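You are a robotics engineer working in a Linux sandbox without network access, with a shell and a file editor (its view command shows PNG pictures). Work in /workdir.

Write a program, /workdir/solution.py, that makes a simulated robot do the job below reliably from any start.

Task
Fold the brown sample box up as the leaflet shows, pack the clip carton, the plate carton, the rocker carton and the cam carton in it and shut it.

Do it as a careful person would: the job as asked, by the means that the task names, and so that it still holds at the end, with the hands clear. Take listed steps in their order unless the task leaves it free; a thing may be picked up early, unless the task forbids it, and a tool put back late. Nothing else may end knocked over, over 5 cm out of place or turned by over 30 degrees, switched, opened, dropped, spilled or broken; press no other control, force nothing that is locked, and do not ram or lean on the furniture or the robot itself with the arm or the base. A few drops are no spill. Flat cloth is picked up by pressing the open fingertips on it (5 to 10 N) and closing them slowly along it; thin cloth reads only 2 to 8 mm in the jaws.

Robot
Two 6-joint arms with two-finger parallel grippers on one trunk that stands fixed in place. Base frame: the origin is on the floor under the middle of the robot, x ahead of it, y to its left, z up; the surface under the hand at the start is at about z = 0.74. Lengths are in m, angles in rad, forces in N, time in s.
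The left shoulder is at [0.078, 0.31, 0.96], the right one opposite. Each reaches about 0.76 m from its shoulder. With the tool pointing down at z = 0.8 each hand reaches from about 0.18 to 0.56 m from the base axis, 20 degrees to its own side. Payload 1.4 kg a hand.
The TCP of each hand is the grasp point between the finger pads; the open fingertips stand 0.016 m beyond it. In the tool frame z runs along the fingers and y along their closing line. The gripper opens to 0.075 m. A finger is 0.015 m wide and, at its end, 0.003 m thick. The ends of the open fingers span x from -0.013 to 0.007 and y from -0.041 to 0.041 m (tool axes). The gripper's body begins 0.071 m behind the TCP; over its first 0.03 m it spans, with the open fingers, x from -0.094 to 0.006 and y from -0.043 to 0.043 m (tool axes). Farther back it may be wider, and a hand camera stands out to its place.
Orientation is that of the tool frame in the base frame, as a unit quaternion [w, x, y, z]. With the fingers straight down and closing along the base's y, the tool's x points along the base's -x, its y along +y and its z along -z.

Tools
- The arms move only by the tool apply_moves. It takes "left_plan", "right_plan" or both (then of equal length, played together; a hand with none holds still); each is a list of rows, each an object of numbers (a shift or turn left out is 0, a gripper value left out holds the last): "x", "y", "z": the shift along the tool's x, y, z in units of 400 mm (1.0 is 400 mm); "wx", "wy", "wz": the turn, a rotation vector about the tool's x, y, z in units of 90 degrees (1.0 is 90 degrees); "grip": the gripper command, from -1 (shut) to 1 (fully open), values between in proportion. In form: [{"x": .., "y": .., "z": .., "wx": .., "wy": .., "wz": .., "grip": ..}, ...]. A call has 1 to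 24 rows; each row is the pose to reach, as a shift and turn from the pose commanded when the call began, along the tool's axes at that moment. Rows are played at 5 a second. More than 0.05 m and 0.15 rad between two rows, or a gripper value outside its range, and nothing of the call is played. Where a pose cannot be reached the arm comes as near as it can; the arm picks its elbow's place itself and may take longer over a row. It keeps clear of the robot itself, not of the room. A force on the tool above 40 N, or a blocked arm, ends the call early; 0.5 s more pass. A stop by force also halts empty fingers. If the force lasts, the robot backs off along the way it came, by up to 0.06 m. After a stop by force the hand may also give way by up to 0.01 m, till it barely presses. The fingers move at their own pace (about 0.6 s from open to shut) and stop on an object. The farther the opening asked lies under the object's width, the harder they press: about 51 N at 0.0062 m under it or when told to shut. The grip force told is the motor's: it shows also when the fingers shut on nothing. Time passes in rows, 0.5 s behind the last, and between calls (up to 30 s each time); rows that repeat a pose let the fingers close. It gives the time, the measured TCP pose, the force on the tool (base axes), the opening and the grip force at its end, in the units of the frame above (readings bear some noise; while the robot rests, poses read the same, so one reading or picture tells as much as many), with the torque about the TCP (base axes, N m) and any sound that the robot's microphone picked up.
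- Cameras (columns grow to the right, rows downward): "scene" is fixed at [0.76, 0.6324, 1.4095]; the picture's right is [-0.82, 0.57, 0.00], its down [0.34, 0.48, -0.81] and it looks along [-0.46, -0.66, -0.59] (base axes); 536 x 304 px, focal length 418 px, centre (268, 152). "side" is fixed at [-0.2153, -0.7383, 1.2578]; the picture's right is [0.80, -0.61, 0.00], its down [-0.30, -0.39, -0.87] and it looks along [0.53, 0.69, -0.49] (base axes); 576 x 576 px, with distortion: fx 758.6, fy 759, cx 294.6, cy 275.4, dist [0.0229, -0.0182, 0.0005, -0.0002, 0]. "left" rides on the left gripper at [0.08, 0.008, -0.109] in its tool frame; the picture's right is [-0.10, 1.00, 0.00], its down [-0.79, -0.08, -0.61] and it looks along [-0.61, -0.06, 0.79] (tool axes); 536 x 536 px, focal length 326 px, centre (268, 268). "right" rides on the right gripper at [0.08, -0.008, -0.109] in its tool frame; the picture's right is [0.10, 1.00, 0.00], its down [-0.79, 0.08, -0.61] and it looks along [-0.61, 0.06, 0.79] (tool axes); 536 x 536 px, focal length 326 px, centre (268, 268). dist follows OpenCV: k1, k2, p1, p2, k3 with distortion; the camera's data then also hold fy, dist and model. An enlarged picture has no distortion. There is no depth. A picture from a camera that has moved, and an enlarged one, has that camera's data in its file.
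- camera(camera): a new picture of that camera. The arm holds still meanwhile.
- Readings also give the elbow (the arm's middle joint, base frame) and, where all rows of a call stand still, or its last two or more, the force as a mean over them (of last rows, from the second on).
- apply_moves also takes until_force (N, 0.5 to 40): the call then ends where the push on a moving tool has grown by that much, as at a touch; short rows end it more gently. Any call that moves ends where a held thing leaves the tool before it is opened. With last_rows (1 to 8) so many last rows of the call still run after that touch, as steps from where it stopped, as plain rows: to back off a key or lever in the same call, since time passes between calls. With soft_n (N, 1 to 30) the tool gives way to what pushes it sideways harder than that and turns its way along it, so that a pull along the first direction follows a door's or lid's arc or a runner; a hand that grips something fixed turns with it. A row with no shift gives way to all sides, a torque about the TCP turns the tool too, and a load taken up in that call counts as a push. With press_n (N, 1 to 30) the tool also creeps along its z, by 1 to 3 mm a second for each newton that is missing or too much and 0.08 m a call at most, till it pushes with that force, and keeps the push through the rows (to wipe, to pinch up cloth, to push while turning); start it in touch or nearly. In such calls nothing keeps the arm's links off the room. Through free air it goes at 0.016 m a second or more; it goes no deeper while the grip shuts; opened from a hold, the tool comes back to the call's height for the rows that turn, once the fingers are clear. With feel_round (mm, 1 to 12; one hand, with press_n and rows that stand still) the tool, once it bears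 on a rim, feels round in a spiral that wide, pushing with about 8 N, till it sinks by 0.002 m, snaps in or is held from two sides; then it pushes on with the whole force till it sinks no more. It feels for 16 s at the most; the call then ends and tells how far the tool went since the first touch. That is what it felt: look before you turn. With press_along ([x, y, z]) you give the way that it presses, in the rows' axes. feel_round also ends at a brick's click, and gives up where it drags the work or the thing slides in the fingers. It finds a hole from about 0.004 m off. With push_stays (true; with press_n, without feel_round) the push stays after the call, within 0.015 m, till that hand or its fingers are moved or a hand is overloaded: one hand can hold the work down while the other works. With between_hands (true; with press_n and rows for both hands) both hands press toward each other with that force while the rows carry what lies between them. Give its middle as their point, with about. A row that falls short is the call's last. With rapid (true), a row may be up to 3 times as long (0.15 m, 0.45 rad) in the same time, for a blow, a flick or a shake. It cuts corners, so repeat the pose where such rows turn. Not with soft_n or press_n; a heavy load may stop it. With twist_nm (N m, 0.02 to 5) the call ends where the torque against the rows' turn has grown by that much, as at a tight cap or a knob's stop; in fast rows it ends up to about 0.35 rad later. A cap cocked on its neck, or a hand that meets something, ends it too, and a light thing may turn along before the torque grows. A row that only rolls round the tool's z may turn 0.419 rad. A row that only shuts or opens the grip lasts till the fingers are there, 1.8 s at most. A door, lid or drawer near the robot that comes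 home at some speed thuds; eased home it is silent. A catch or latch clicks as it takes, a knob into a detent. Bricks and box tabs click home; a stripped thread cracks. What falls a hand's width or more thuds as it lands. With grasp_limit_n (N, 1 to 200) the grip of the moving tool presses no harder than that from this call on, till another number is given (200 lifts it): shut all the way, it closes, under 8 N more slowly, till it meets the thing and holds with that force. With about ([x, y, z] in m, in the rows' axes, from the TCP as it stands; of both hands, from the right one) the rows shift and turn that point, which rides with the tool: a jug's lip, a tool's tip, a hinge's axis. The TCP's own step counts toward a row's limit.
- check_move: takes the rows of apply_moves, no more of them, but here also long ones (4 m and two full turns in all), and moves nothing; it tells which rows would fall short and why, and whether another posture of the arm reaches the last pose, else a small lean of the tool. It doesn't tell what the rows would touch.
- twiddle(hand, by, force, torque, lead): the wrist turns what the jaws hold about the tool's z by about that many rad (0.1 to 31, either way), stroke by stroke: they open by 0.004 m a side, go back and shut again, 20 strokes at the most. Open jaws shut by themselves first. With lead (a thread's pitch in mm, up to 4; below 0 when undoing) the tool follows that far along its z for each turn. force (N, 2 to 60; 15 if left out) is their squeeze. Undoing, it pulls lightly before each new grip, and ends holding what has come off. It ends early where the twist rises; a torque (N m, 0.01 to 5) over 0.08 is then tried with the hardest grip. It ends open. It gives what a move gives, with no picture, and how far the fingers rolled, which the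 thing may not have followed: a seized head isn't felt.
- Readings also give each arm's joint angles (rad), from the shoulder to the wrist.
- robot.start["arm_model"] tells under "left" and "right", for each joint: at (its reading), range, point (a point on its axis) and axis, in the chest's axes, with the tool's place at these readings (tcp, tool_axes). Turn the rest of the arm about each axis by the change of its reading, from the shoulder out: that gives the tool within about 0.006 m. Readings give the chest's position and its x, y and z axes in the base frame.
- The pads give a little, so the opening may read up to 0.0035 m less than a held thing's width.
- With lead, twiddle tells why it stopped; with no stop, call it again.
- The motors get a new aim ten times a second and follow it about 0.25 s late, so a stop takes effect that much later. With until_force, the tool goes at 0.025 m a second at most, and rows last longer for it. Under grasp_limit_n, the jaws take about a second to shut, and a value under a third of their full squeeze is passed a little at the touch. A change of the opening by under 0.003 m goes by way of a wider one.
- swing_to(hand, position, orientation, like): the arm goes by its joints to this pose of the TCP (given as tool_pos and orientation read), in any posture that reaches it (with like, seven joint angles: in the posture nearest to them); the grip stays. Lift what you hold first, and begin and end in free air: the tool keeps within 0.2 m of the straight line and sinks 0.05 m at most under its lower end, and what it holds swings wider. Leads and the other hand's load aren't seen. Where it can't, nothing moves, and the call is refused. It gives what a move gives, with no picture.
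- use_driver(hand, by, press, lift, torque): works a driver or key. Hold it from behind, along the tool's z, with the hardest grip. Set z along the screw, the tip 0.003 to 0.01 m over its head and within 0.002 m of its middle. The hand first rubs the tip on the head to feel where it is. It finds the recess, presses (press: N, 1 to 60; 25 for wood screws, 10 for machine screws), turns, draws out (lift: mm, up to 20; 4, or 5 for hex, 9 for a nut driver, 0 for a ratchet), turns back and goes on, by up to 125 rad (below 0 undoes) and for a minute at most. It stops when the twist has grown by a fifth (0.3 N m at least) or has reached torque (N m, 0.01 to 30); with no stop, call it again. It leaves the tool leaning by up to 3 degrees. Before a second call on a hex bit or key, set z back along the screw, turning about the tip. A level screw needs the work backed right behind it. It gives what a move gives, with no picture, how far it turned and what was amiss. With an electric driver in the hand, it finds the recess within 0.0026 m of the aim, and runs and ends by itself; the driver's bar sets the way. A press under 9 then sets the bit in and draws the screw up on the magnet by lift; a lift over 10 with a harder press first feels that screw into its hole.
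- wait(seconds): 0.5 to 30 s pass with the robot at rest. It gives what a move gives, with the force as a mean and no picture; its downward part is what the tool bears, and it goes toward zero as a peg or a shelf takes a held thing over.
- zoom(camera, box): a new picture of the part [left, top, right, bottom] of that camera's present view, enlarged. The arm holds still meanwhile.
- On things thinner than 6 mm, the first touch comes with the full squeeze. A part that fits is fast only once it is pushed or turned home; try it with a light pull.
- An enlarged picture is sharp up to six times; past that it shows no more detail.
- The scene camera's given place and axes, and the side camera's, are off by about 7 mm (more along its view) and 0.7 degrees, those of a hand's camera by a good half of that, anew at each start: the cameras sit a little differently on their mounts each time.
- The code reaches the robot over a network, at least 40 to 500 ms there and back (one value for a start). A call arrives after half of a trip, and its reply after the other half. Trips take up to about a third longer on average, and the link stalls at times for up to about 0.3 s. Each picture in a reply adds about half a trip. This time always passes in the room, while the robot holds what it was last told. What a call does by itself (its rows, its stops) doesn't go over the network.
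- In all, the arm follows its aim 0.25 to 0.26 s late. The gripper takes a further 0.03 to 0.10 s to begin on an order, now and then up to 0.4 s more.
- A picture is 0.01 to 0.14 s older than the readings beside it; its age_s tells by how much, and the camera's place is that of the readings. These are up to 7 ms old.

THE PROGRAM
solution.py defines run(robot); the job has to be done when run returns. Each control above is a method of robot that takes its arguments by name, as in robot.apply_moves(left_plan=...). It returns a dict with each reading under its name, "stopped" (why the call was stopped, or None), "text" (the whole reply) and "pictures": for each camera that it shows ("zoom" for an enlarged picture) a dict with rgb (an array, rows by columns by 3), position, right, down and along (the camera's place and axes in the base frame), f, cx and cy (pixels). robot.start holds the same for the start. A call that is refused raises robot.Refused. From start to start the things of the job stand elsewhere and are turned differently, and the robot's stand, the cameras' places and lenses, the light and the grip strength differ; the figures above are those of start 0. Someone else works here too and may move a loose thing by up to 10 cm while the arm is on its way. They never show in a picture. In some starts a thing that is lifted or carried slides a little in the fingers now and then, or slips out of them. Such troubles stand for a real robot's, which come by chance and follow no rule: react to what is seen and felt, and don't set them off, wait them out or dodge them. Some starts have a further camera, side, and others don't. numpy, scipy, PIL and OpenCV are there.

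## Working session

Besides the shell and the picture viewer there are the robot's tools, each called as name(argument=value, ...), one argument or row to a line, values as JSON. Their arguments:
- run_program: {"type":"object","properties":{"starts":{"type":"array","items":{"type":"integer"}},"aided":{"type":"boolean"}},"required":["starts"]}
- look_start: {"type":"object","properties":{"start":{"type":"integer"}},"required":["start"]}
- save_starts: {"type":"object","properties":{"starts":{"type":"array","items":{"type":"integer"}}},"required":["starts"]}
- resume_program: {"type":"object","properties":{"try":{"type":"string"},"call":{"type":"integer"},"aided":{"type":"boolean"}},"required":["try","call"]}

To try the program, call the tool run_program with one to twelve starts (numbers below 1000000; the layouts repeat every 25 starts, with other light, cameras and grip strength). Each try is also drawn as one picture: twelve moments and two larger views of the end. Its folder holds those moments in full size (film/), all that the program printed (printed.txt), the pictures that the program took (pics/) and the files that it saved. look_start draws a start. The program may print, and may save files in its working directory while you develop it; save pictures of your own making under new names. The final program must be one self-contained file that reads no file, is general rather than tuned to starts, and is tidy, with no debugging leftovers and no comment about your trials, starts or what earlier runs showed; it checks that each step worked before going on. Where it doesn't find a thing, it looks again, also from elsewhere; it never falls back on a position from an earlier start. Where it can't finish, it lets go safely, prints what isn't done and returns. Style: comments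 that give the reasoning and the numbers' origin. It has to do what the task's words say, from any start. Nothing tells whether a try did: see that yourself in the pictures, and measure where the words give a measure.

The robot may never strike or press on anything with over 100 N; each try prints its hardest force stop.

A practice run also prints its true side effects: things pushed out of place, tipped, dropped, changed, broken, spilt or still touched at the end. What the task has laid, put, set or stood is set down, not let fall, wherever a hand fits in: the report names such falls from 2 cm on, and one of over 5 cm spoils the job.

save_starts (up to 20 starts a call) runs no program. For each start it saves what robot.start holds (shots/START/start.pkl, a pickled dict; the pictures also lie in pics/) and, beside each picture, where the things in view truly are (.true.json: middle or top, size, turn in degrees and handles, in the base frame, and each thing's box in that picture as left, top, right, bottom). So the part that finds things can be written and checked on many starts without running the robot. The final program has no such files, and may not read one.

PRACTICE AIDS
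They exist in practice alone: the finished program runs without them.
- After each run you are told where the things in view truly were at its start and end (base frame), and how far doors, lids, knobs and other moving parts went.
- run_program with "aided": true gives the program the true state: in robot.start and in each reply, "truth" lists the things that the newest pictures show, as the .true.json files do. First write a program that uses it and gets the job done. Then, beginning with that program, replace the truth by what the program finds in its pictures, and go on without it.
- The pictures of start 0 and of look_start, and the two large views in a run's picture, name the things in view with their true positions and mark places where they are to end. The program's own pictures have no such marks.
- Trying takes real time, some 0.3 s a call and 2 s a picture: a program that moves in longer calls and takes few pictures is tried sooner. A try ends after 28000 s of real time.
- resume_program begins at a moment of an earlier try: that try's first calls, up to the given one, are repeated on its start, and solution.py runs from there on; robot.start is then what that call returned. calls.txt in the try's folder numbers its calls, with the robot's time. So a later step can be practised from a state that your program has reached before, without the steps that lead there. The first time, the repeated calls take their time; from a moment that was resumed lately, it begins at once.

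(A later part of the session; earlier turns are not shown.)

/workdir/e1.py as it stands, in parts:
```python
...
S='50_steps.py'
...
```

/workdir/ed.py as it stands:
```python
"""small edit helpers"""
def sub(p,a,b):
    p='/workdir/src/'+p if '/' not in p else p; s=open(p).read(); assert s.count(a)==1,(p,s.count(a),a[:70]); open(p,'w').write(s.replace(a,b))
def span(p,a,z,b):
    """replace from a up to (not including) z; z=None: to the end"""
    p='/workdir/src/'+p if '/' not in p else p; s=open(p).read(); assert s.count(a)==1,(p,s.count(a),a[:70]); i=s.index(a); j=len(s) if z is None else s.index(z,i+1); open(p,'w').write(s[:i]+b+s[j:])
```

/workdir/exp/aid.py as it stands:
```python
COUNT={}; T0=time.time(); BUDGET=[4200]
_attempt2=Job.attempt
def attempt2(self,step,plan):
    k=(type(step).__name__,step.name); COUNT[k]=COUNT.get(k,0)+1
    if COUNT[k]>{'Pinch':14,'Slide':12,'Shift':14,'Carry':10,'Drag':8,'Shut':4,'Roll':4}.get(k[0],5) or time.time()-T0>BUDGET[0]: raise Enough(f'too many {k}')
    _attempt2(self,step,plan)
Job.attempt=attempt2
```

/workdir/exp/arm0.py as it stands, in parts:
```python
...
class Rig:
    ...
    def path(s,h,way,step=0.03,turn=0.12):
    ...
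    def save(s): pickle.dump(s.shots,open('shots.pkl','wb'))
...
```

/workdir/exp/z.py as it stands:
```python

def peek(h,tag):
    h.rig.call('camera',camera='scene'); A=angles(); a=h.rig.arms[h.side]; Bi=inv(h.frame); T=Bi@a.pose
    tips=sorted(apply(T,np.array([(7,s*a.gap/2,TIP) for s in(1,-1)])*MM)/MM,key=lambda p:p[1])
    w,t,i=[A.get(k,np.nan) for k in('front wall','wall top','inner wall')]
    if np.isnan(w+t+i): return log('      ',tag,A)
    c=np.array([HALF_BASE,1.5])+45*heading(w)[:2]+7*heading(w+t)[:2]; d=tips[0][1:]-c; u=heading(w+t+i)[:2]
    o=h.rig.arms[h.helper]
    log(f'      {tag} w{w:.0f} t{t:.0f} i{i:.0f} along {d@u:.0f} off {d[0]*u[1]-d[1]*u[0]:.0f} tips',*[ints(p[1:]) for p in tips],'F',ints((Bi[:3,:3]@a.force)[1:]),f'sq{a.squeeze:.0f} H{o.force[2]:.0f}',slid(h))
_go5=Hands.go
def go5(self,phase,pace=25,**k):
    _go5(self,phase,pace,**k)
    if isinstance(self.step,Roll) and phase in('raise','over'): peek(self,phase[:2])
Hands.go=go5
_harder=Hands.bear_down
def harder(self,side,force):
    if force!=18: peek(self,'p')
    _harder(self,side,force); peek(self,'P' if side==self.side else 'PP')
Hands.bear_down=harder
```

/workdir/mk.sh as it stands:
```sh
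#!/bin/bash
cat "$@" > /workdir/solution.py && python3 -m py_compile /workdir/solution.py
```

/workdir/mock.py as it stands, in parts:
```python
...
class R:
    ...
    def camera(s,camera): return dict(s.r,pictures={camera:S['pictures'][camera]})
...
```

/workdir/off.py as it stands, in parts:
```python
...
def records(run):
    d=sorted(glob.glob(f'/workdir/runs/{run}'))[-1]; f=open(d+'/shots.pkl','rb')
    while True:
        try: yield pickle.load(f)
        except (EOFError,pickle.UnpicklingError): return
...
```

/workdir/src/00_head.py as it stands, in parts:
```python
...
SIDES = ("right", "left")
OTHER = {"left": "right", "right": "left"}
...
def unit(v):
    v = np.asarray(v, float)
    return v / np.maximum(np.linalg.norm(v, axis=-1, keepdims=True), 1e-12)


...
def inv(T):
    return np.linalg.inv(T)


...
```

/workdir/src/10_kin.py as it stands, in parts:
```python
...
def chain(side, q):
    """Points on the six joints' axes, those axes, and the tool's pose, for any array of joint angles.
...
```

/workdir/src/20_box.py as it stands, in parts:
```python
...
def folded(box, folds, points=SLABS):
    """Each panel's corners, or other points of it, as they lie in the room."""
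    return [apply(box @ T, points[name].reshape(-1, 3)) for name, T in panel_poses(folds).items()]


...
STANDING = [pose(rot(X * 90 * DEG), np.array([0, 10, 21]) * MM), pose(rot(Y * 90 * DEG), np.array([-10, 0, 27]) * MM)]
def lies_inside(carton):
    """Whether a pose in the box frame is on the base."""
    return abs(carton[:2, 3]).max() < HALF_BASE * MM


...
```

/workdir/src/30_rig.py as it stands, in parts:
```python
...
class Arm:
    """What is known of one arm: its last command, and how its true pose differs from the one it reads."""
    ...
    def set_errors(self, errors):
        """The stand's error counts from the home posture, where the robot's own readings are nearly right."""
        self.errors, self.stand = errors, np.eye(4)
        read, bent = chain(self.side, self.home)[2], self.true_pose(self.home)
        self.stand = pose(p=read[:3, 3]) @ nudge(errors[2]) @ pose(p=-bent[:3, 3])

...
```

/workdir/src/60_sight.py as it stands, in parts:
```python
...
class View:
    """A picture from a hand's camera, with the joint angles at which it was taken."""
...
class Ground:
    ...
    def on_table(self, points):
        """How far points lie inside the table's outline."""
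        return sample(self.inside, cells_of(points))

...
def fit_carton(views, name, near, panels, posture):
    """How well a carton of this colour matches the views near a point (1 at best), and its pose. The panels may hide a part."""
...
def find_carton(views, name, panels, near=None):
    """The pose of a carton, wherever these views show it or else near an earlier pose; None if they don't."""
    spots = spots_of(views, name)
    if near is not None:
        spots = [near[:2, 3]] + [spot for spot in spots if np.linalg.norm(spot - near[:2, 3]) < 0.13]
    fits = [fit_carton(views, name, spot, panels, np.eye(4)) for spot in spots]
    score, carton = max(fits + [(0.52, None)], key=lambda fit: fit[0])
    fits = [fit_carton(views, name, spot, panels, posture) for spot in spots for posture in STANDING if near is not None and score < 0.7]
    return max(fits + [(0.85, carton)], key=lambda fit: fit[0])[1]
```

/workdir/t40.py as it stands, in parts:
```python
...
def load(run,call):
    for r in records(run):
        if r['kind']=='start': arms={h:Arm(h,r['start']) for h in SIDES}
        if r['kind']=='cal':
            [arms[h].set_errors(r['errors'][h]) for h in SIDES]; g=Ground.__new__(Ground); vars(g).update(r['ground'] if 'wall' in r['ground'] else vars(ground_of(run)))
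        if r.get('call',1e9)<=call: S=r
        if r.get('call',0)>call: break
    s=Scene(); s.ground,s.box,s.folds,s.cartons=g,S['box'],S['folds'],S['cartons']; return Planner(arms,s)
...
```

```bash
cd /workdir && cat > t96.py <<'EOF'
from off import *
def views_of(run):
    A=list(records(run)); R=[r for r in A if r['kind']=='shot']
    arms={h:Arm(h,[r for r in A if r['kind']=='start'][0]['start']) for h in SIDES}; cal=[r for r in A if r['kind']=='cal'][0]
    for h in SIDES: arms[h].set_errors(cal['errors'][h])
    def view(r):
        for h,a in arms.items(): a.q,a.gap=r['read'][h]; a.reading=chain(h,a.q)[2]
        return View(arms[r['cam']],arms[OTHER[r['cam']]],r['pic'])
    for r in R[:6]: view(r)
    return R,view
if __name__=='__main__':
  for run,lo in (('099_start473',84),('099_start472',92),('095_start470',990)):
    R,view=views_of(run)
    for r in R:
        if r['call']<lo: continue
        for n,t in r['truth'].items():
            if 'carton' in n and t['t']==r['t'] and 0.758<t['centre'][2]<0.775:
                v=view(r); P=folded(r['box'],r['folds']); near=r['cartons'].get(n,on_table(*t['centre'][:2],0))
                f=[fit_carton([v],n,near[:2,3],P,p) for p in (np.eye(4),*STANDING)]
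                print(run[-3:],r['call'],n[:4],r['tag'][:4],t['centre'][2],np.round([x[0] for x in f],2),'el',round(unit(v.camera[:3,3]-t['centre'])[2],2))
EOF
cat off.py | head -20; python3 t96.py
```

```text
"""offline harness: rebuild views of a run"""
import os
os.environ['OMP_NUM_THREADS']='1'; os.environ['OPENBLAS_NUM_THREADS']='1'
import sys,glob,pickle,time
for f in sorted(glob.glob('/workdir/src/*.py')): exec(compile(open(f).read(),f,'exec'))
np.set_printoptions(precision=3,suppress=True,linewidth=200)
def load(run):
    d=sorted(glob.glob(f'/workdir/runs/{run}*'))[-1]; D=pickle.load(open(d+'/shots.pkl','rb'))
    class R: start=D['start']
    job=Job(R); job.arms=job.mover.arms; views=[]
    for s in D['shots']:
        if s['cam'] not in SIDES or s['zoom']: continue
        for h,a in job.arms.items(): a.reading,a.gap=s['read'][h]; a.q=joints_for(h,a.reading)
        v=View(job.arms[s['cam']],job.arms[OTHER[s['cam']]],s['pic']); v.rgb=s['pic']['rgb']; v.truth=s['truth']; v.t=s['t']; v.shot=s; views.append(v)
    return job,views,D
def draw(v,solids,pts=None,text=''):
    im=(v.rgb[...,::-1]*(0.5+0.5*v.free[...,None])).astype(np.uint8)[:400].copy()
    for c in solids: cv2.polylines(im,[(v.pixels(c[len(c)//2:])*16).astype(np.int32)],True,(0,255,255),1,cv2.LINE_AA,4)
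    if pts is not None:
        for p in pts: cv2.circle(im,tuple(p.round().astype(int).tolist()),1,(0,0,255),-1)
473 101 cam  cam  0.767 [0.26 0.62 0.89] el 0.96
473 106 cam  cam  0.767 [0.48 0.11 0.  ] el 0.88
473 111 cam  clip 0.767 [0. 0. 0.] el 0.65
473 124 clip clip 0.761 [0.27 0.79 0.67] el 0.95
473 124 cam  clip 0.767 [0. 0. 0.] el 0.72
473 129 clip clip 0.761 [0.56 0.93 0.6 ] el 0.69
473 129 cam  clip 0.767 [0. 0. 0.] el 0.73
473 134 cam  clip 0.767 [0. 0. 0.] el 0.93
472 111 rock rock 0.761 [0.14 0.85 0.77] el 0.96
472 117 rock rock 0.761 [-0.11  0.84  0.88] el 0.83
470 998 clip rock 0.77 [0. 0. 0.] el 0.84
470 1001 clip rock 0.77 [0.36 0.77 0.9 ] el 0.71
470 1004 clip rock 0.77 [0.5  0.68 0.88] el 0.83
470 1007 clip rock 0.77 [-0.07  0.5   0.72] el 0.99
470 1011 clip rock 0.77 [-0.06  0.75  0.79] el 0.88
470 1014 clip rock 0.77 [-0.01  0.61  0.8 ] el 0.96
470 1017 clip rock 0.77 [-0.2   0.79  0.76] el 0.73
470 1021 clip rock 0.77 [0. 0. 0.] el 0.82
470 1024 clip rock 0.77 [0. 0. 0.] el 0.79
470 1027 clip rock 0.77 [0. 0. 0.] el 0.62
470 1030 clip rock 0.77 [0. 0. 0.] el 0.54
470 1033 clip rock 0.77 [0. 0. 0.] el 0.95
470 1036 clip rock 0.77 [0.11 0.68 0.81] el 0.94
470 1040 clip rock 0.77 [0.62 0.55 0.92] el 0.69
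470 1044 clip rock 0.77 [-0.2   0.75  0.74] el 0.73
470 1047 clip rock 0.77 [0. 0. 0.] el 0.82
470 1050 clip rock 0.77 [0. 0. 0.] el 0.78
470 1053 clip rock 0.77 [0.48 0.65 0.89] el 0.58
470 1056 clip rock 0.77 [0. 0. 0.] el 0.54
470 1059 clip rock 0.77 [0. 0. 0.] el 0.95
470 1063 clip rock 0.77 [-0.14  0.87  0.85] el 0.78
470 1068 clip rock 0.77 [0. 0. 0.] el 0.49
470 1076 clip rock 0.77 [0.34 0.59 0.9 ] el 0.58
470 1084 clip rock 0.77 [-0.11  0.49  0.72] el 0.99
470 1087 clip rock 0.77 [0.51 0.53 0.79] el 0.85
470 1091 clip rock 0.77 [0.5  0.68 0.9 ] el 0.83
470 1095 clip plat 0.77 [0. 0. 0.] el 0.48
470 1103 clip plat 0.77 [0.   0.47 0.94] el 0.92
470 1110 clip plat 0.77 [0.43 0.43 0.5 ] el 0.99
470 1114 clip plat 0.77 [0.27 0.66 0.78] el 0.82
470 1118 clip plat 0.77 [0.62 0.4  0.7 ] el 0.92
470 1124 clip cam  0.77 [0. 0. 0.] el 0.25
470 1133 clip cam  0.77 [0.   0.   0.84] el 0.82
470 1140 clip cam  0.77 [0.41 0.31 0.34] el 0.99
470 1143 clip cam  0.77 [0.43 0.42 0.69] el 0.85
470 1146 clip cam  0.77 [0.61 0.4  0.85] el 0.92
470 1149 clip cam  0.77 [0.3  0.83 0.86] el 0.77
470 1152 clip cam  0.77 [0.46 0.47 0.56] el 0.99
470 1156 clip cam  0.77 [0.26 0.28 0.3 ] el 0.99
470 1159 clip cam  0.77 [0.31 0.25 0.3 ] el 0.99
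470 1162 clip cam  0.77 [0.65 0.59 0.89] el 0.97
470 1167 clip rock 0.77 [0.69 0.58 0.94] el 0.92
470 1174 clip rock 0.77 [0.31 0.6  0.71] el 0.97
470 1177 clip rock 0.77 [0.37 0.74 0.64] el 0.71
470 1180 clip rock 0.77 [0.59 0.38 0.73] el 0.92
470 1183 clip rock 0.77 [0.37 0.66 0.79] el 0.9
470 1186 clip rock 0.77 [0.59 0.59 0.9 ] el 0.85
470 1189 clip rock 0.77 [0.28 0.22 0.36] el 0.99
470 1193 clip rock 0.77 [0.36 0.65 0.9 ] el 0.95
470 1198 clip clip 0.77 [0.23 0.91 0.8 ] el 0.99
470 1203 clip box 0.77 [0. 0. 0.] el 0.73
470 1213 clip box 0.77 [0.53 0.59 0.88] el 0.87
470 1216 clip box 0.77 [0.16 0.69 0.78] el 0.69
470 1220 clip box 0.77 [0.28 0.28 0.78] el 1.0
470 1224 clip box 0.77 [0.14 0.71 0.8 ] el 0.92
470 1227 clip box 0.77 [0.28 0.29 0.77] el 1.0
470 1230 clip box 0.77 [0.26 0.17 0.76] el 1.0
470 1234 clip box 0.77 [0.17 0.71 0.93] el 0.95
470 1238 clip lid 0.77 [0. 0. 0.] el 0.51
470 1248 clip lid 0.77 [0. 0. 0.] el 0.8
470 1255 clip lid 0.77 [0. 0. 0.] el 0.63
470 1259 clip lid 0.77 [0. 0. 0.] el 0.82
470 1263 clip lid 0.77 [0. 0. 0.] el 0.78
470 1267 clip lid 0.77 [0. 0. 0.] el 0.78
470 1271 clip lid 0.77 [0. 0. 0.] el 0.7
470 1275 clip lid 0.77 [0. 0. 0.] el 0.78
470 1283 clip lid 0.77 [0. 0. 0.] el 0.89
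470 1286 clip lid 0.77 [0.39 0.55 0.76] el 0.91
470 1289 clip lid 0.77 [0.04 0.48 0.74] el 0.99
470 1293 clip lid 0.77 [0.61 0.54 0.82] el 0.95
470 1298 clip lid 0.77 [0.42 0.64 0.91] el 0.92
470 1302 clip lid 0.77 [0.1  0.57 0.87] el 0.99
470 1305 clip lid 0.77 [0.18 0.81 0.77] el 0.66
470 1316 clip lid 0.77 [0. 0. 0.] el 0.85
470 1322 clip lid 0.77 [0. 0. 0.] el 0.64
470 1326 clip lid 0.77 [0. 0. 0.] el 0.84
470 1330 clip lid 0.77 [0. 0. 0.] el 0.81
470 1334 clip lid 0.77 [0. 0. 0.] el 0.81
470 1338 clip lid 0.77 [0. 0. 0.] el 0.73
470 1342 clip lid 0.77 [0. 0. 0.] el 0.8
470 1350 clip lid 0.77 [0. 0. 0.] el 0.87
470 1354 clip lid 0.77 [0.41 0.45 0.78] el 0.92
470 1358 clip lid 0.77 [0.32 0.64 0.78] el 0.99
470 1361 clip lid 0.77 [0.62 0.28 0.84] el 0.95
470 1365 clip lid 0.77 [0.37 0.5  0.8 ] el 0.94
470 1368 clip lid 0.77 [0.2  0.62 0.87] el 0.98
470 1371 clip lid 0.77 [0.22 0.8  0.73] el 0.67
470 1384 clip lid 0.77 [0. 0. 0.] el 0.85
470 1390 clip lid 0.77 [0. 0. 0.] el 0.63
470 1394 clip lid 0.77 [0. 0. 0.] el 0.83
470 1398 clip lid 0.77 [0. 0. 0.] el 0.81
470 1402 clip lid 0.77 [0. 0. 0.] el 0.81
470 1406 clip lid 0.77 [0. 0. 0.] el 0.73
470 1410 clip lid 0.77 [0. 0. 0.] el 0.79
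470 1419 clip lid 0.77 [0. 0. 0.] el 0.87
470 1423 clip lid 0.77 [0.32 0.46 0.74] el 0.92
470 1427 clip lid 0.77 [0.29 0.28 0.64] el 0.99
470 1431 clip lid 0.77 [0.11 0.59 0.69] el 0.91
470 1435 clip lid 0.77 [0.59 0.35 0.78] el 0.96
470 1438 clip lid 0.77 [0.37 0.25 0.47] el 0.99
470 1441 clip lid 0.77 [0.18 0.6  0.85] el 0.98
470 1444 clip lid 0.77 [0.47 0.24 0.51] el 0.99
470 1448 clip lid 0.77 [0.36 0.55 0.85] el 0.95
470 1452 clip lid 0.77 [0. 0. 0.] el 0.88
470 1455 clip lid 0.77 [0.54 0.42 0.59] el 0.91
470 1458 clip lid 0.77 [0. 0. 0.] el 0.92
470 1461 clip lid 0.77 [0. 0. 0.] el 0.64
470 1464 clip lid 0.77 [0. 0. 0.] el 0.89
470 1467 clip lid 0.77 [0.01 0.46 0.71] el 0.99
470 1471 clip lid 0.77 [0. 0. 0.] el 0.87
470 1475 clip lid 0.77 [0.59 0.47 0.78] el 0.9
470 1479 clip lid 0.77 [0. 0. 0.] el 0.89
470 1482 clip lid 0.77 [0.54 0.46 0.59] el 0.91
470 1485 clip lid 0.77 [0. 0. 0.] el 0.92
470 1488 clip lid 0.77 [0. 0. 0.] el 0.6
470 1491 clip lid 0.77 [0. 0. 0.] el 0.99
470 1495 clip lid 0.77 [0.02 0.46 0.72] el 0.99
470 1499 clip lid 0.77 [0. 0. 0.] el 0.87
470 1503 clip lid 0.77 [0.46 0.46 0.79] el 0.9
470 1507 clip lid 0.77 [0. 0. 0.] el 0.87
470 1511 clip lid 0.77 [0.34 0.46 0.72] el 0.92
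470 1514 clip lid 0.77 [0. 0. 0.] el 0.89
470 1517 clip lid 0.77 [0.54 0.4  0.57] el 0.91
470 1520 clip lid 0.77 [0. 0. 0.] el 0.92
470 1523 clip lid 0.77 [0. 0. 0.] el 0.69
470 1526 clip lid 0.77 [0. 0. 0.] el 0.99
470 1530 clip lid 0.77 [0.01 0.46 0.72] el 0.99
470 1534 clip lid 0.77 [0. 0. 0.] el 0.86
470 1538 clip lid 0.77 [0.58 0.34 0.82] el 0.9
470 1542 clip lid 0.77 [0. 0. 0.] el 0.86
470 1546 clip lid 0.77 [0.34 0.44 0.73] el 0.92
470 1549 clip lid 0.77 [0. 0. 0.] el 0.88
470 1552 clip lid 0.77 [0.5  0.41 0.62] el 0.91
470 1555 clip lid 0.77 [0. 0. 0.] el 0.92
470 1558 clip lid 0.77 [0. 0. 0.] el 0.69
470 1561 clip lid 0.77 [0. 0. 0.] el 0.99
470 1565 clip lid 0.77 [0.01 0.46 0.73] el 0.99
470 1569 clip lid 0.77 [0. 0. 0.] el 0.87
470 1573 clip lid 0.77 [0.43 0.49 0.78] el 0.9
470 1577 clip lid 0.77 [0. 0. 0.] el 0.87
470 1581 clip lid 0.77 [0.34 0.45 0.74] el 0.92
470 1584 clip lid 0.77 [0. 0. 0.] el 0.88
470 1587 clip lid 0.77 [0.54 0.43 0.56] el 0.91
470 1590 clip lid 0.77 [0. 0. 0.] el 0.92
470 1593 clip lid 0.77 [0. 0. 0.] el 0.69
470 1596 clip lid 0.77 [0. 0. 0.] el 0.99
470 1600 clip lid 0.77 [0.02 0.43 0.7 ] el 0.99
470 1604 clip lid 0.77 [0. 0. 0.] el 0.86
470 1608 clip lid 0.77 [0.44 0.49 0.78] el 0.9
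470 1612 clip lid 0.77 [0. 0. 0.] el 0.87
470 1616 clip lid 0.77 [0.34 0.46 0.77] el 0.92
470 1619 clip lid 0.77 [0. 0. 0.] el 0.88
470 1622 clip lid 0.77 [0.55 0.37 0.57] el 0.91
470 1625 clip lid 0.77 [0. 0. 0.] el 0.92
470 1628 clip lid 0.77 [0. 0. 0.] el 0.69
470 1631 clip lid 0.77 [0. 0. 0.] el 0.99
470 1635 clip lid 0.77 [0.02 0.46 0.73] el 0.99
470 1639 clip lid 0.77 [0. 0. 0.] el 0.87
470 1643 clip lid 0.77 [0.59 0.35 0.8 ] el 0.9
470 1647 clip lid 0.77 [0. 0. 0.] el 0.87
470 1651 clip lid 0.77 [0.36 0.47 0.76] el 0.92
470 1654 clip lid 0.77 [0. 0. 0.] el 0.88
470 1657 clip lid 0.77 [0.53 0.39 0.57] el 0.91
470 1660 clip lid 0.77 [0. 0. 0.] el 0.92
470 1663 clip lid 0.77 [0. 0. 0.] el 0.68
470 1666 clip lid 0.77 [0. 0. 0.] el 0.99
470 1670 clip lid 0.77 [0.03 0.43 0.7 ] el 0.99
470 1674 clip lid 0.77 [0. 0. 0.] el 0.87
470 1678 clip lid 0.77 [0.46 0.47 0.79] el 0.9
```

```bash
cd /workdir && cat > t97.py <<'EOF'
from t96 import *
from multiprocessing import Pool
def one(d):
    run=os.path.basename(d); R,view=views_of(run); out=[]
    for r in R[26:]:
        if r['call']>1300: break
        v=None
        for n,t in r['truth'].items():
            if 'carton' in n and t['t']==r['t'] and t['centre'][2]<0.775 and n in r['cartons'] and np.linalg.norm(r['cartons'][n][:2,3]-t['centre'][:2])<0.03:
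                packed=lies_inside(inv(r['box'])@r['cartons'][n])
                if r['tag']!=n and not (packed and r['call']%2) and r['call']%7: continue
                v=v or view(r); P=folded(r['box'],r['folds']); near=r['cartons'][n]
                f=fit_carton([v],n,near[:2,3],P,np.eye(4))
                if f[1] is None: continue
                s=max(fit_carton([v],n,near[:2,3],P,p)[0] for p in STANDING) if f[0]<0.75 else 0
                out.append((t['centre'][2]>0.758,packed,f[0],s,int(run[-3:]),r['call'],r['tag']==n))
    return out
E=np.array(sum(Pool(8).map(one,sorted(glob.glob('runs/095_*')+glob.glob('runs/081_*')+glob.glob('runs/099_*')),1),[])); np.save('v/stand.npy',E)
EOF
time python3 t97.py; cat > t98.py <<'EOF'
import numpy as np
E=np.load('v/stand.npy')
for name,rule in (('now',lambda f,s:(s>.85)&(f<.7)),('.7,+.15',lambda f,s:(s>.7)&(s>f+.15)&(f<.7)),('.75,+.15',lambda f,s:(s>.75)&(s>f+.15)&(f<.7)),('.75,+.2',lambda f,s:(s>.75)&(s>f+.2)&(f<.7)),('.7,+.3',lambda f,s:(s>.7)&(s>f+.3)&(f<.7))):
  print(name,end=': ')
  for st in(0,1):
    for pk in(0,1):
        e=E[(E[:,0]==st)&(E[:,1]==pk)]; S=rule(e[:,2],e[:,3]); F=~S&(e[:,2]>.52)
        print(f'st{st} pk{pk} n{len(e)} S{S.sum()} F{F.sum()}',end=' | ')
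  print()
e=E[(E[:,0]==0)&(E[:,3]>.68)&(E[:,3]>E[:,2]+.12)]; print(len(e)); print(np.round(e[:25,1:],2).tolist())
EOF
python3 t98.py
```

```text
now: st0 pk0 n642 S0 F624 | st0 pk1 n2019 S1 F1568 | st1 pk0 n6 S4 F0 | st1 pk1 n23 S8 F1 | 
.7,+.15: st0 pk0 n642 S0 F624 | st0 pk1 n2019 S1 F1568 | st1 pk0 n6 S5 F0 | st1 pk1 n23 S16 F0 | 
.75,+.15: st0 pk0 n642 S0 F624 | st0 pk1 n2019 S1 F1568 | st1 pk0 n6 S5 F0 | st1 pk1 n23 S13 F0 | 
.75,+.2: st0 pk0 n642 S0 F624 | st0 pk1 n2019 S1 F1568 | st1 pk0 n6 S5 F0 | st1 pk1 n23 S13 F0 | 
.7,+.3: st0 pk0 n642 S0 F624 | st0 pk1 n2019 S0 F1569 | st1 pk0 n6 S5 F0 | st1 pk1 n23 S12 F3 | 
2
[[1.0, 0.64, 0.87, 467.0, 1139.0, 0.0], [1.0, 0.7, 0.85, 472.0, 1207.0, 0.0]]
real	3m6.793s
user	5m49.461s
sys	0m13.046s
```

```bash
cd /workdir && cat > e_tmp.py <<'EOF'
from ed import *
span('60_sight.py','    score, carton = max(fits + [(0.52, None)]',None,'''    flat = max([0] + [score for score, _ in fits])
    if near is not None and flat < 0.7:
        # A carton that is half hidden can pass for one that stands, so that has to match much better.
        standing = (fit_carton(views, name, spot, panels, posture) for spot in spots for posture in STANDING)
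        fits += [fit for fit in standing if fit[0] > max(0.7, flat + 0.25)]
    return max(fits + [(0.52, None)], key=lambda fit: fit[0])[1]


''')
EOF
python3 e_tmp.py; cp src/*.py old/src_v15/; awk 'length>140{print FILENAME": "FNR": "length}' src/*.py; ./mk.sh src/*.py exp/dev.py exp/aid.py exp/z.py
```

```text
(no output)
```

run_program(
  starts=[450,451,452,453,454,455,456,457,458,459,460,461],
  aided=true,
)

```text
start 450: the program ran to its end; ended at 1712 s after 1049 calls; force stops 0; side effects: none; picture: runs/100_start450/film.png
truly, at the start (base frame, m): brown sample box middle [0.317, -0.194, 0.741], turned 133.0 degrees; clip carton middle [0.49, -0.001, 0.75], turned 163.0 degrees; brown sample box inside top [0.315, -0.195, 0.743], turned 133.0 degrees; plate carton middle [0.35, 0.058, 0.75], turned -57.0 degrees; rocker carton middle [0.539, 0.073, 0.75], turned -168.0 degrees; cam carton middle [0.445, 0.105, 0.75], turned 134.0 degrees; brown sample box right side middle [0.25, -0.121, 0.741], turned to 0.0 degrees (shut 90.0, open 0.0); brown sample box right front ear middle [0.325, -0.052, 0.741], turned to -0.0 degrees (shut 90.0, open 0.0); brown sample box front wall middle [0.39, -0.127, 0.741], turned to -0.0 degrees (shut 90.0, open 0.0); brown sample box wall top middle [0.409, -0.109, 0.741], turned to -0.0 degrees (shut 90.0, open 0.0); brown sample box back wall middle [0.244, -0.261, 0.741], turned to -0.0 degrees (shut 90.0, open 0.0); brown sample box right back ear middle [0.177, -0.188, 0.741], turned to 0.0 degrees (shut 90.0, open 0.0); brown sample box inner wall middle [0.428, -0.092, 0.741], turned to 0.0 degrees (shut 90.0, open 0.0); brown sample box left side middle [0.384, -0.267, 0.741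], turned to 0.0 degrees (shut 90.0, open 0.0); brown sample box left front ear middle [0.459, -0.198, 0.741], turned to -0.0 degrees (shut 90.0, open 0.0); brown sample box left back ear middle [0.311, -0.333, 0.741], turned to 0.0 degrees (shut 90.0, open 0.0)
truly, at the end (base frame, m): brown sample box middle [0.357, 0.06, 0.741], turned -162.0 degrees; clip carton middle [0.336, 0.019, 0.753], turned -160.0 degrees; brown sample box inside top [0.357, 0.058, 0.743], turned -162.0 degrees; plate carton middle [0.381, 0.095, 0.753], turned -162.0 degrees; rocker carton middle [0.319, 0.076, 0.753], turned -162.0 degrees; cam carton middle [0.398, 0.038, 0.753], turned -162.0 degrees; leaflet middle [0.537, -0.308, 0.873], turned -135.0 degrees; brown sample box wall top middle [0.334, 0.13, 0.787], turned to 89.8 degrees (shut 90.0, open 0.0); brown sample box left front ear middle [0.38, 0.145, 0.764], turned to 89.6 degrees (shut 90.0, open 0.0); brown sample box front wall middle [0.333, 0.133, 0.764], turned to 89.3 degrees (shut 90.0, open 0.0); brown sample box inner wall middle [0.335, 0.126, 0.764], turned to 89.3 degrees (shut 90.0, open 0.0); brown sample box lid flap middle [0.336, 0.122, 0.766], turned to 86.2 degrees (shut 90.0, open 0.0); brown sample box right front ear middle [0.288, 0.114, 0.764], turned to 89.6 degrees (shut 90.0, open 0.0); brown sample box left side middle [0.43, 0.084, 0.764], turned to 89.4 degrees (shut 90.0, open 0.0); brown sample box lid middle [0.359, 0.053, 0.785], turned to 93.4 degrees (shut 90.0, open 0.0); brown sample box left lid wing middle [0.426, 0.078, 0.768], turned to 90.6 degrees (shut 90.0, open 0.0)
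truly, parts that move: brown sample box right side turns from 90 (shut) to 0 (open) degrees: 0 at the start, 0 to 115.3 on the way, 89.4 at the end; brown sample box right front ear turns from 90 (shut) to 0 (open) degrees: -0 at the start, -1.7 to 163.6 on the way, 89.6 at the end; brown sample box front wall turns from 90 (shut) to 0 (open) degrees: -0 at the start, -0.3 to 93.3 on the way, 89.3 at the end; brown sample box wall top turns from 90 (shut) to 0 (open) degrees: -0 at the start, -0.1 to 97.4 on the way, 89.8 at the end; brown sample box back wall turns from 90 (shut) to 0 (open) degrees: -0 at the start, -0.3 to 87.4 on the way, 87.4 at the end; brown sample box right back ear turns from 90 (shut) to 0 (open) degrees: 0 at the start, -1.5 to 172 on the way, 90.7 at the end; brown sample box inner wall turns from 90 (shut) to 0 (open) degrees: 0 at the start, 0 to 117.7 on the way, 89.3 at the end; brown sample box left side turns from 90 (shut) to 0 (open) degrees: 0 at the start, 0 to 102.1 on the way, 89.4 at the end
Setback at the plate carton: the fingers did not get to their place (lower)
The box is folded, packed and shut.

start 451: the program ran to its end; ended at 1531 s after 967 calls; force stops 2, the hardest at 40 N; side effects: none; picture: runs/100_start451/film.png
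truly, at the start (base frame, m): brown sample box middle [0.363, -0.128, 0.741], turned 132.0 degrees; clip carton middle [0.607, 0.066, 0.75], turned 123.0 degrees; brown sample box inside top [0.362, -0.129, 0.743], turned 132.0 degrees; plate carton middle [0.458, 0.108, 0.75], turned -107.0 degrees; rocker carton middle [0.611, -0.043, 0.75], turned 123.0 degrees; cam carton middle [0.587, 0.16, 0.75], turned -11.0 degrees; brown sample box back wall middle [0.289, -0.194, 0.741], turned to -0.0 degrees (shut 90.0, open 0.0); brown sample box left back ear middle [0.356, -0.268, 0.741], turned to 0.0 degrees (shut 90.0, open 0.0); brown sample box left side middle [0.429, -0.202, 0.741], turned to 0.0 degrees (shut 90.0, open 0.0); brown sample box right back ear middle [0.224, -0.12, 0.741], turned to 0.0 degrees (shut 90.0, open 0.0); brown sample box right side middle [0.297, -0.054, 0.741], turned to 0.0 degrees (shut 90.0, open 0.0); brown sample box lid middle [0.219, -0.257, 0.741], turned to 0.0 degrees (shut 90.0, open 0.0); brown sample box front wall middle [0.437, -0.062, 0.741], turned to -0.0 degrees (shut 90.0, open 0.0); brown sample box left lid wing middle [0.277, -0.325, 0.741], turned to 0.0 degrees (shut 90.0, open 0.0); brown sample box left front ear middle [0.505, -0.134, 0.741], turned to -0.0 degrees (shut 90.0, open 0.0); brown sample box wall top middle [0.456, -0.045, 0.741], turned to -0.0 degrees (shut 90.0, open 0.0)
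truly, at the end (base frame, m): brown sample box middle [0.367, 0.007, 0.741], turned 178.0 degrees; clip carton middle [0.394, -0.026, 0.753], turned 178.0 degrees; brown sample box inside top [0.367, 0.005, 0.743], turned 178.0 degrees; plate carton middle [0.336, -0.025, 0.753], turned -3.0 degrees; rocker carton middle [0.397, 0.031, 0.753], turned 179.0 degrees; cam carton middle [0.336, 0.032, 0.753], turned -2.0 degrees; leaflet middle [0.611, -0.274, 0.873], turned -137.0 degrees; brown sample box wall top middle [0.37, 0.081, 0.786], turned to 93.0 degrees (shut 90.0, open 0.0); brown sample box right front ear middle [0.322, 0.082, 0.764], turned to 89.6 degrees (shut 90.0, open 0.0); brown sample box front wall middle [0.37, 0.084, 0.764], turned to 89.4 degrees (shut 90.0, open 0.0); brown sample box inner wall middle [0.37, 0.077, 0.764], turned to 86.1 degrees (shut 90.0, open 0.0); brown sample box lid flap middle [0.369, 0.072, 0.766], turned to 85.8 degrees (shut 90.0, open 0.0); brown sample box back wall middle [0.365, -0.071, 0.764], turned to 87.3 degrees (shut 90.0, open 0.0); brown sample box right back ear middle [0.314, -0.065, 0.764], turned to 89.4 degrees (shut 90.0, open 0.0); brown sample box left front ear middle [0.418, 0.079, 0.764], turned to 89.6 degrees (shut 90.0, open 0.0); brown sample box left back ear middle [0.416, -0.068, 0.764], turned to 89.4 degrees (shut 90.0, open 0.0)
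truly, parts that move: brown sample box back wall turns from 90 (shut) to 0 (open) degrees: -0 at the start, -0.3 to 87.3 on the way, 87.3 at the end; brown sample box left back ear turns from 90 (shut) to 0 (open) degrees: 0 at the start, 0 to 172 on the way, 89.4 at the end; brown sample box left side turns from 90 (shut) to 0 (open) degrees: 0 at the start, 0 to 107.2 on the way, 89.5 at the end; brown sample box right back ear turns from 90 (shut) to 0 (open) degrees: 0 at the start, 0 to 172 on the way, 89.4 at the end; brown sample box right side turns from 90 (shut) to 0 (open) degrees: 0 at the start, 0 to 110.5 on the way, 89.5 at the end; brown sample box lid turns from 90 (shut) to 0 (open) degrees: 0 at the start, -1 to 93.7 on the way, 93.7 at the end; brown sample box front wall turns from 90 (shut) to 0 (open) degrees: -0 at the start, -0.1 to 93.4 on the way, 89.4 at the end; brown sample box left lid wing turns from 90 (shut) to 0 (open) degrees: 0 at the start, 0 to 119.4 on the way, 90.5 at the end
Setback at the right side: stopped in row 1 (right hand): the force on the tool passed its limit at 40 N (the readings are from after the stop); the commanded pose is now the measured one
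Setback at the right lid wing: stopped in row 2 (right hand): the force on the tool passed its limit at 40 N (the readings are from after the stop); the commanded pose is now the measured one
The box is folded, packed and shut.

start 452: the program ran to its end; ended at 1340 s after 858 calls; force stops 0; side effects: none; picture: runs/100_start452/film.png
truly, at the start (base frame, m): brown sample box middle [0.364, -0.184, 0.741], turned 180.0 degrees; clip carton middle [0.63, 0.226, 0.75], turned 122.0 degrees; brown sample box inside top [0.364, -0.186, 0.743], turned 180.0 degrees; plate carton middle [0.537, 0.124, 0.75], turned -75.0 degrees; rocker carton middle [0.395, 0.051, 0.75], turned -22.0 degrees; cam carton middle [0.465, 0.154, 0.75], turned -69.0 degrees; brown sample box front wall middle [0.365, -0.085, 0.741], turned to -0.0 degrees (shut 90.0, open 0.0); brown sample box right side middle [0.265, -0.183, 0.741], turned to -0.0 degrees (shut 90.0, open 0.0); brown sample box left side middle [0.463, -0.185, 0.741], turned to -0.0 degrees (shut 90.0, open 0.0); brown sample box wall top middle [0.365, -0.059, 0.741], turned to -0.0 degrees (shut 90.0, open 0.0); brown sample box back wall middle [0.363, -0.283, 0.741], turned to -0.0 degrees (shut 90.0, open 0.0); brown sample box right front ear middle [0.266, -0.082, 0.741], turned to -0.0 degrees (shut 90.0, open 0.0); brown sample box inner wall middle [0.365, -0.033, 0.741], turned to 0.0 degrees (shut 90.0, open 0.0); brown sample box left front ear middle [0.464, -0.083, 0.741], turned to -0.0 degrees (shut 90.0, open 0.0); brown sample box right back ear middle [0.264, -0.282, 0.741], turned to 0.0 degrees (shut 90.0, open 0.0); brown sample box left back ear middle [0.462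, -0.283, 0.741], turned to 0.0 degrees (shut 90.0, open 0.0)
truly, at the end (base frame, m): brown sample box middle [0.337, -0.192, 0.741], turned -164.0 degrees; clip carton middle [0.298, -0.177, 0.753], turned 14.0 degrees; brown sample box inside top [0.338, -0.193, 0.743], turned -164.0 degrees; plate carton middle [0.374, -0.218, 0.753], turned -163.0 degrees; rocker carton middle [0.319, -0.231, 0.753], turned -163.0 degrees; cam carton middle [0.359, -0.159, 0.753], turned -164.0 degrees; brown sample box right back ear middle [0.308, -0.276, 0.764], turned to 89.4 degrees (shut 90.0, open 0.0); cap nut middle [0.365, 0.41, 0.748], turned -90.0 degrees; brown sample box back wall middle [0.358, -0.266, 0.764], turned to 87.4 degrees (shut 90.0, open 0.0); brown sample box lid middle [0.339, -0.198, 0.785], turned to 93.7 degrees (shut 90.0, open 0.0); brown sample box left back ear middle [0.406, -0.248, 0.764], turned to 89.5 degrees (shut 90.0, open 0.0); brown sample box right lid wing middle [0.269, -0.216, 0.768], turned to 91.1 degrees (shut 90.0, open 0.0); brown sample box right side middle [0.263, -0.213, 0.764], turned to 89.3 degrees (shut 90.0, open 0.0); rocker middle [0.505, 0.359, 0.747], turned -94.0 degrees; rocker middle [0.505, 0.415, 0.747], turned -87.0 degrees; brown sample box left lid wing middle [0.408, -0.176, 0.768], turned to 89.9 degrees (shut 90.0, open 0.0)
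truly, parts that move: brown sample box front wall turns from 90 (shut) to 0 (open) degrees: -0 at the start, -0.1 to 91.4 on the way, 89.3 at the end; brown sample box right side turns from 90 (shut) to 0 (open) degrees: -0 at the start, -0 to 113.7 on the way, 89.3 at the end; brown sample box left side turns from 90 (shut) to 0 (open) degrees: -0 at the start, -0 to 107.6 on the way, 90 at the end; brown sample box wall top turns from 90 (shut) to 0 (open) degrees: -0 at the start, -0.1 to 89.7 on the way, 87.8 at the end; brown sample box back wall turns from 90 (shut) to 0 (open) degrees: -0 at the start, -0.3 to 87.4 on the way, 87.4 at the end; brown sample box right front ear turns from 90 (shut) to 0 (open) degrees: -0 at the start, -2.5 to 156.5 on the way, 89.6 at the end; brown sample box inner wall turns from 90 (shut) to 0 (open) degrees: 0 at the start, -0.1 to 126.5 on the way, 91.3 at the end; brown sample box left front ear turns from 90 (shut) to 0 (open) degrees: -0 at the start, -0 to 161.1 on the way, 89.6 at the end
The box is folded, packed and shut.

start 453: the program ran to its end; ended at 1772 s after 1004 calls; force stops 2, the hardest at 40 N; side effects: none; picture: runs/100_start453/film.png
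truly, at the start (base frame, m): brown sample box middle [0.295, -0.117, 0.741], turned 119.0 degrees; clip carton middle [0.612, -0.006, 0.75], turned 136.0 degrees; brown sample box inside top [0.294, -0.118, 0.743], turned 119.0 degrees; plate carton middle [0.389, 0.11, 0.75], turned -55.0 degrees; rocker carton middle [0.489, 0.144, 0.75], turned 148.0 degrees; cam carton middle [0.522, 0.076, 0.75], turned 50.0 degrees; brown sample box left side middle [0.343, -0.204, 0.741], turned to 0.0 degrees (shut 90.0, open 0.0); brown sample box front wall middle [0.382, -0.069, 0.741], turned to -0.0 degrees (shut 90.0, open 0.0); brown sample box back wall middle [0.208, -0.164, 0.741], turned to -0.0 degrees (shut 90.0, open 0.0); brown sample box right side middle [0.247, -0.03, 0.741], turned to 0.0 degrees (shut 90.0, open 0.0); brown sample box wall top middle [0.405, -0.057, 0.741], turned to -0.0 degrees (shut 90.0, open 0.0); brown sample box left front ear middle [0.432, -0.155, 0.741], turned to -0.0 degrees (shut 90.0, open 0.0); brown sample box left back ear middle [0.256, -0.251, 0.741], turned to 0.0 degrees (shut 90.0, open 0.0); brown sample box inner wall middle [0.427, -0.044, 0.741], turned to 0.0 degrees (shut 90.0, open 0.0); brown sample box right front ear middle [0.337, 0.019, 0.741], turned to -0.0 degrees (shut 90.0, open 0.0); brown sample box right back ear middle [0.161, -0.077, 0.741], turned to 0.0 degrees (shut 90.0, open 0.0)
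truly, at the end (base frame, m): brown sample box middle [0.393, 0.092, 0.741], turned -152.0 degrees; clip carton middle [0.355, 0.099, 0.753], turned -152.0 degrees; brown sample box inside top [0.394, 0.09, 0.743], turned -152.0 degrees; plate carton middle [0.438, 0.076, 0.753], turned 28.0 degrees; rocker carton middle [0.381, 0.052, 0.753], turned 26.0 degrees; cam carton middle [0.413, 0.129, 0.753], turned 29.0 degrees; leaflet middle [0.448, -0.389, 0.873], turned -137.0 degrees; brown sample box wall top middle [0.359, 0.157, 0.787], turned to 88.2 degrees (shut 90.0, open 0.0); brown sample box left front ear middle [0.401, 0.179, 0.764], turned to 89.6 degrees (shut 90.0, open 0.0); brown sample box front wall middle [0.357, 0.16, 0.764], turned to 89.3 degrees (shut 90.0, open 0.0); brown sample box inner wall middle [0.361, 0.153, 0.765], turned to 90.9 degrees (shut 90.0, open 0.0); brown sample box lid flap middle [0.363, 0.149, 0.766], turned to 85.9 degrees (shut 90.0, open 0.0); brown sample box right front ear middle [0.316, 0.134, 0.764], turned to 89.6 degrees (shut 90.0, open 0.0); brown sample box left side middle [0.461, 0.128, 0.764], turned to 89.6 degrees (shut 90.0, open 0.0); brown sample box lid middle [0.396, 0.085, 0.785], turned to 93.7 degrees (shut 90.0, open 0.0); brown sample box left lid wing middle [0.458, 0.121, 0.768], turned to 91.4 degrees (shut 90.0, open 0.0)
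truly, parts that move: brown sample box left side turns from 90 (shut) to 0 (open) degrees: 0 at the start, 0 to 107.9 on the way, 89.6 at the end; brown sample box front wall turns from 90 (shut) to 0 (open) degrees: -0 at the start, -0.1 to 93 on the way, 89.3 at the end; brown sample box back wall turns from 90 (shut) to 0 (open) degrees: -0 at the start, -0.4 to 87.3 on the way, 87.3 at the end; brown sample box right side turns from 90 (shut) to 0 (open) degrees: 0 at the start, 0 to 109.2 on the way, 89.6 at the end; brown sample box wall top turns from 90 (shut) to 0 (open) degrees: -0 at the start, -0.1 to 90.1 on the way, 88.2 at the end; brown sample box left front ear turns from 90 (shut) to 0 (open) degrees: -0 at the start, -0.4 to 165 on the way, 89.6 at the end; brown sample box left back ear turns from 90 (shut) to 0 (open) degrees: 0 at the start, -0.3 to 172 on the way, 89.9 at the end; brown sample box inner wall turns from 90 (shut) to 0 (open) degrees: 0 at the start, -0.1 to 120 on the way, 90.9 at the end
Setback at the right lid wing: stopped in row 2 (right hand): the force on the tool passed its limit at 40 N (the readings are from after the stop); the commanded pose is now the measured one
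Setback at the right lid wing: stopped in row 2 (right hand): the force on the tool passed its limit at 40 N (the readings are from after the stop); the commanded pose is now the measured one
The box is folded, packed and shut.

start 454: the program ran to its end; ended at 1529 s after 964 calls; force stops 0; side effects: none; picture: runs/100_start454/film.png
truly, at the start (base frame, m): brown sample box middle [0.409, -0.086, 0.741], turned 156.0 degrees; clip carton middle [0.741, -0.04, 0.75], turned 171.0 degrees; brown sample box inside top [0.409, -0.088, 0.743], turned 156.0 degrees; plate carton middle [0.606, 0.015, 0.75], turned 131.0 degrees; rocker carton middle [0.612, -0.086, 0.75], turned -23.0 degrees; cam carton middle [0.654, 0.162, 0.75], turned -26.0 degrees; brown sample box back wall middle [0.369, -0.177, 0.741], turned to -0.0 degrees (shut 90.0, open 0.0); brown sample box right front ear middle [0.361, 0.047, 0.741], turned to -0.0 degrees (shut 90.0, open 0.0); brown sample box lid middle [0.33, -0.262, 0.741], turned to 0.0 degrees (shut 90.0, open 0.0); brown sample box left back ear middle [0.459, -0.217, 0.741], turned to 0.0 degrees (shut 90.0, open 0.0); brown sample box left lid wing middle [0.41, -0.302, 0.741], turned to 0.0 degrees (shut 90.0, open 0.0); brown sample box right back ear middle [0.279, -0.135, 0.741], turned to 0.0 degrees (shut 90.0, open 0.0); brown sample box right lid wing middle [0.247, -0.228, 0.741], turned to 0.0 degrees (shut 90.0, open 0.0); brown sample box left side middle [0.5, -0.127, 0.741], turned to 0.0 degrees (shut 90.0, open 0.0); brown sample box right side middle [0.319, -0.045, 0.741], turned to 0.0 degrees (shut 90.0, open 0.0); brown sample box wall top middle [0.461, 0.028, 0.741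], turned to -0.0 degrees (shut 90.0, open 0.0)
truly, at the end (base frame, m): brown sample box middle [0.261, -0.239, 0.741], turned -170.0 degrees; clip carton middle [0.741, -0.04, 0.75], turned 171.0 degrees; brown sample box inside top [0.261, -0.241, 0.743], turned -170.0 degrees; plate carton middle [0.234, -0.277, 0.753], turned -169.0 degrees; rocker carton middle [0.226, -0.219, 0.753], turned -170.0 degrees; cam carton middle [0.285, -0.21, 0.753], turned 10.0 degrees; brown sample box left lid wing middle [0.365, -0.404, 0.802], turned to 89.4 degrees (shut 90.0, open 0.0); brown sample box lid flap middle [0.306, -0.487, 0.829], turned to 64.9 degrees (shut 90.0, open 0.0); brown sample box lid middle [0.294, -0.421, 0.785], turned to -1.2 degrees (shut 90.0, open 0.0); brown sample box right lid wing middle [0.223, -0.43, 0.802], turned to 92.2 degrees (shut 90.0, open 0.0); brown sample box left back ear middle [0.324, -0.301, 0.764], turned to 91.5 degrees (shut 90.0, open 0.0); brown sample box back wall middle [0.278, -0.335, 0.75], turned to 22.5 degrees (shut 90.0, open 0.0); brown sample box right back ear middle [0.223, -0.319, 0.764], turned to 92.3 degrees (shut 90.0, open 0.0); brown sample box left side middle [0.336, -0.225, 0.764], turned to 90.8 degrees (shut 90.0, open 0.0); brown sample box right side middle [0.185, -0.253, 0.764], turned to 89.8 degrees (shut 90.0, open 0.0); brown sample box wall top middle [0.247, -0.167, 0.786], turned to 93.3 degrees (shut 90.0, open 0.0)
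truly, parts that move: brown sample box back wall turns from 90 (shut) to 0 (open) degrees: -0 at the start, -0.3 to 22.5 on the way, 22.5 at the end; brown sample box right front ear turns from 90 (shut) to 0 (open) degrees: -0 at the start, -0.1 to 164.4 on the way, 89.6 at the end; brown sample box lid turns from 90 (shut) to 0 (open) degrees: 0 at the start, -1.2 to 5.5 on the way, -1.2 at the end; brown sample box left back ear turns from 90 (shut) to 0 (open) degrees: 0 at the start, 0 to 172 on the way, 91.5 at the end; brown sample box left lid wing turns from 90 (shut) to 0 (open) degrees: 0 at the start, 0 to 114.9 on the way, 89.4 at the end; brown sample box right back ear turns from 90 (shut) to 0 (open) degrees: 0 at the start, 0 to 172 on the way, 92.3 at the end; brown sample box right lid wing turns from 90 (shut) to 0 (open) degrees: 0 at the start, 0 to 124 on the way, 92.2 at the end; brown sample box left side turns from 90 (shut) to 0 (open) degrees: 0 at the start, 0 to 109 on the way, 90.8 at the end
Setback: out of reach: clip carton
Setback: out of reach: clip carton
Setback: out of reach: clip carton
Setback: out of reach: clip carton
Setback: out of reach: clip carton
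Setback: out of reach: clip carton
Not done: the clip carton is not packed; the lid is not folded home

start 455: the program ran to its end; ended at 1878 s after 1020 calls; force stops 2, the hardest at 40 N; side effects: none; picture: runs/100_start455/film.png
truly, at the start (base frame, m): brown sample box middle [0.428, -0.076, 0.741], turned 110.0 degrees; clip carton middle [0.644, 0.016, 0.75], turned -5.0 degrees; brown sample box inside top [0.427, -0.076, 0.743], turned 110.0 degrees; plate carton middle [0.539, 0.096, 0.75], turned -9.0 degrees; rocker carton middle [0.707, 0.223, 0.75], turned 46.0 degrees; cam carton middle [0.605, 0.178, 0.75], turned -88.0 degrees; brown sample box back wall middle [0.335, -0.11, 0.741], turned to -0.0 degrees (shut 90.0, open 0.0); brown sample box lid middle [0.247, -0.143, 0.741], turned to -0.0 degrees (shut 90.0, open 0.0); brown sample box right back ear middle [0.301, -0.017, 0.741], turned to 0.0 degrees (shut 90.0, open 0.0); brown sample box left back ear middle [0.37, -0.203, 0.741], turned to 0.0 degrees (shut 90.0, open 0.0); brown sample box right lid wing middle [0.213, -0.061, 0.741], turned to 0.0 degrees (shut 90.0, open 0.0); brown sample box left lid wing middle [0.276, -0.228, 0.741], turned to 0.0 degrees (shut 90.0, open 0.0); brown sample box right side middle [0.394, 0.017, 0.741], turned to 0.0 degrees (shut 90.0, open 0.0); brown sample box lid flap middle [0.163, -0.174, 0.741], turned to 0.0 degrees (shut 90.0, open 0.0); brown sample box right front ear middle [0.489, 0.053, 0.741], turned to -0.0 degrees (shut 90.0, open 0.0); brown sample box left side middle [0.463, -0.169, 0.741], turned to -0.0 degrees (shut 90.0, open 0.0)
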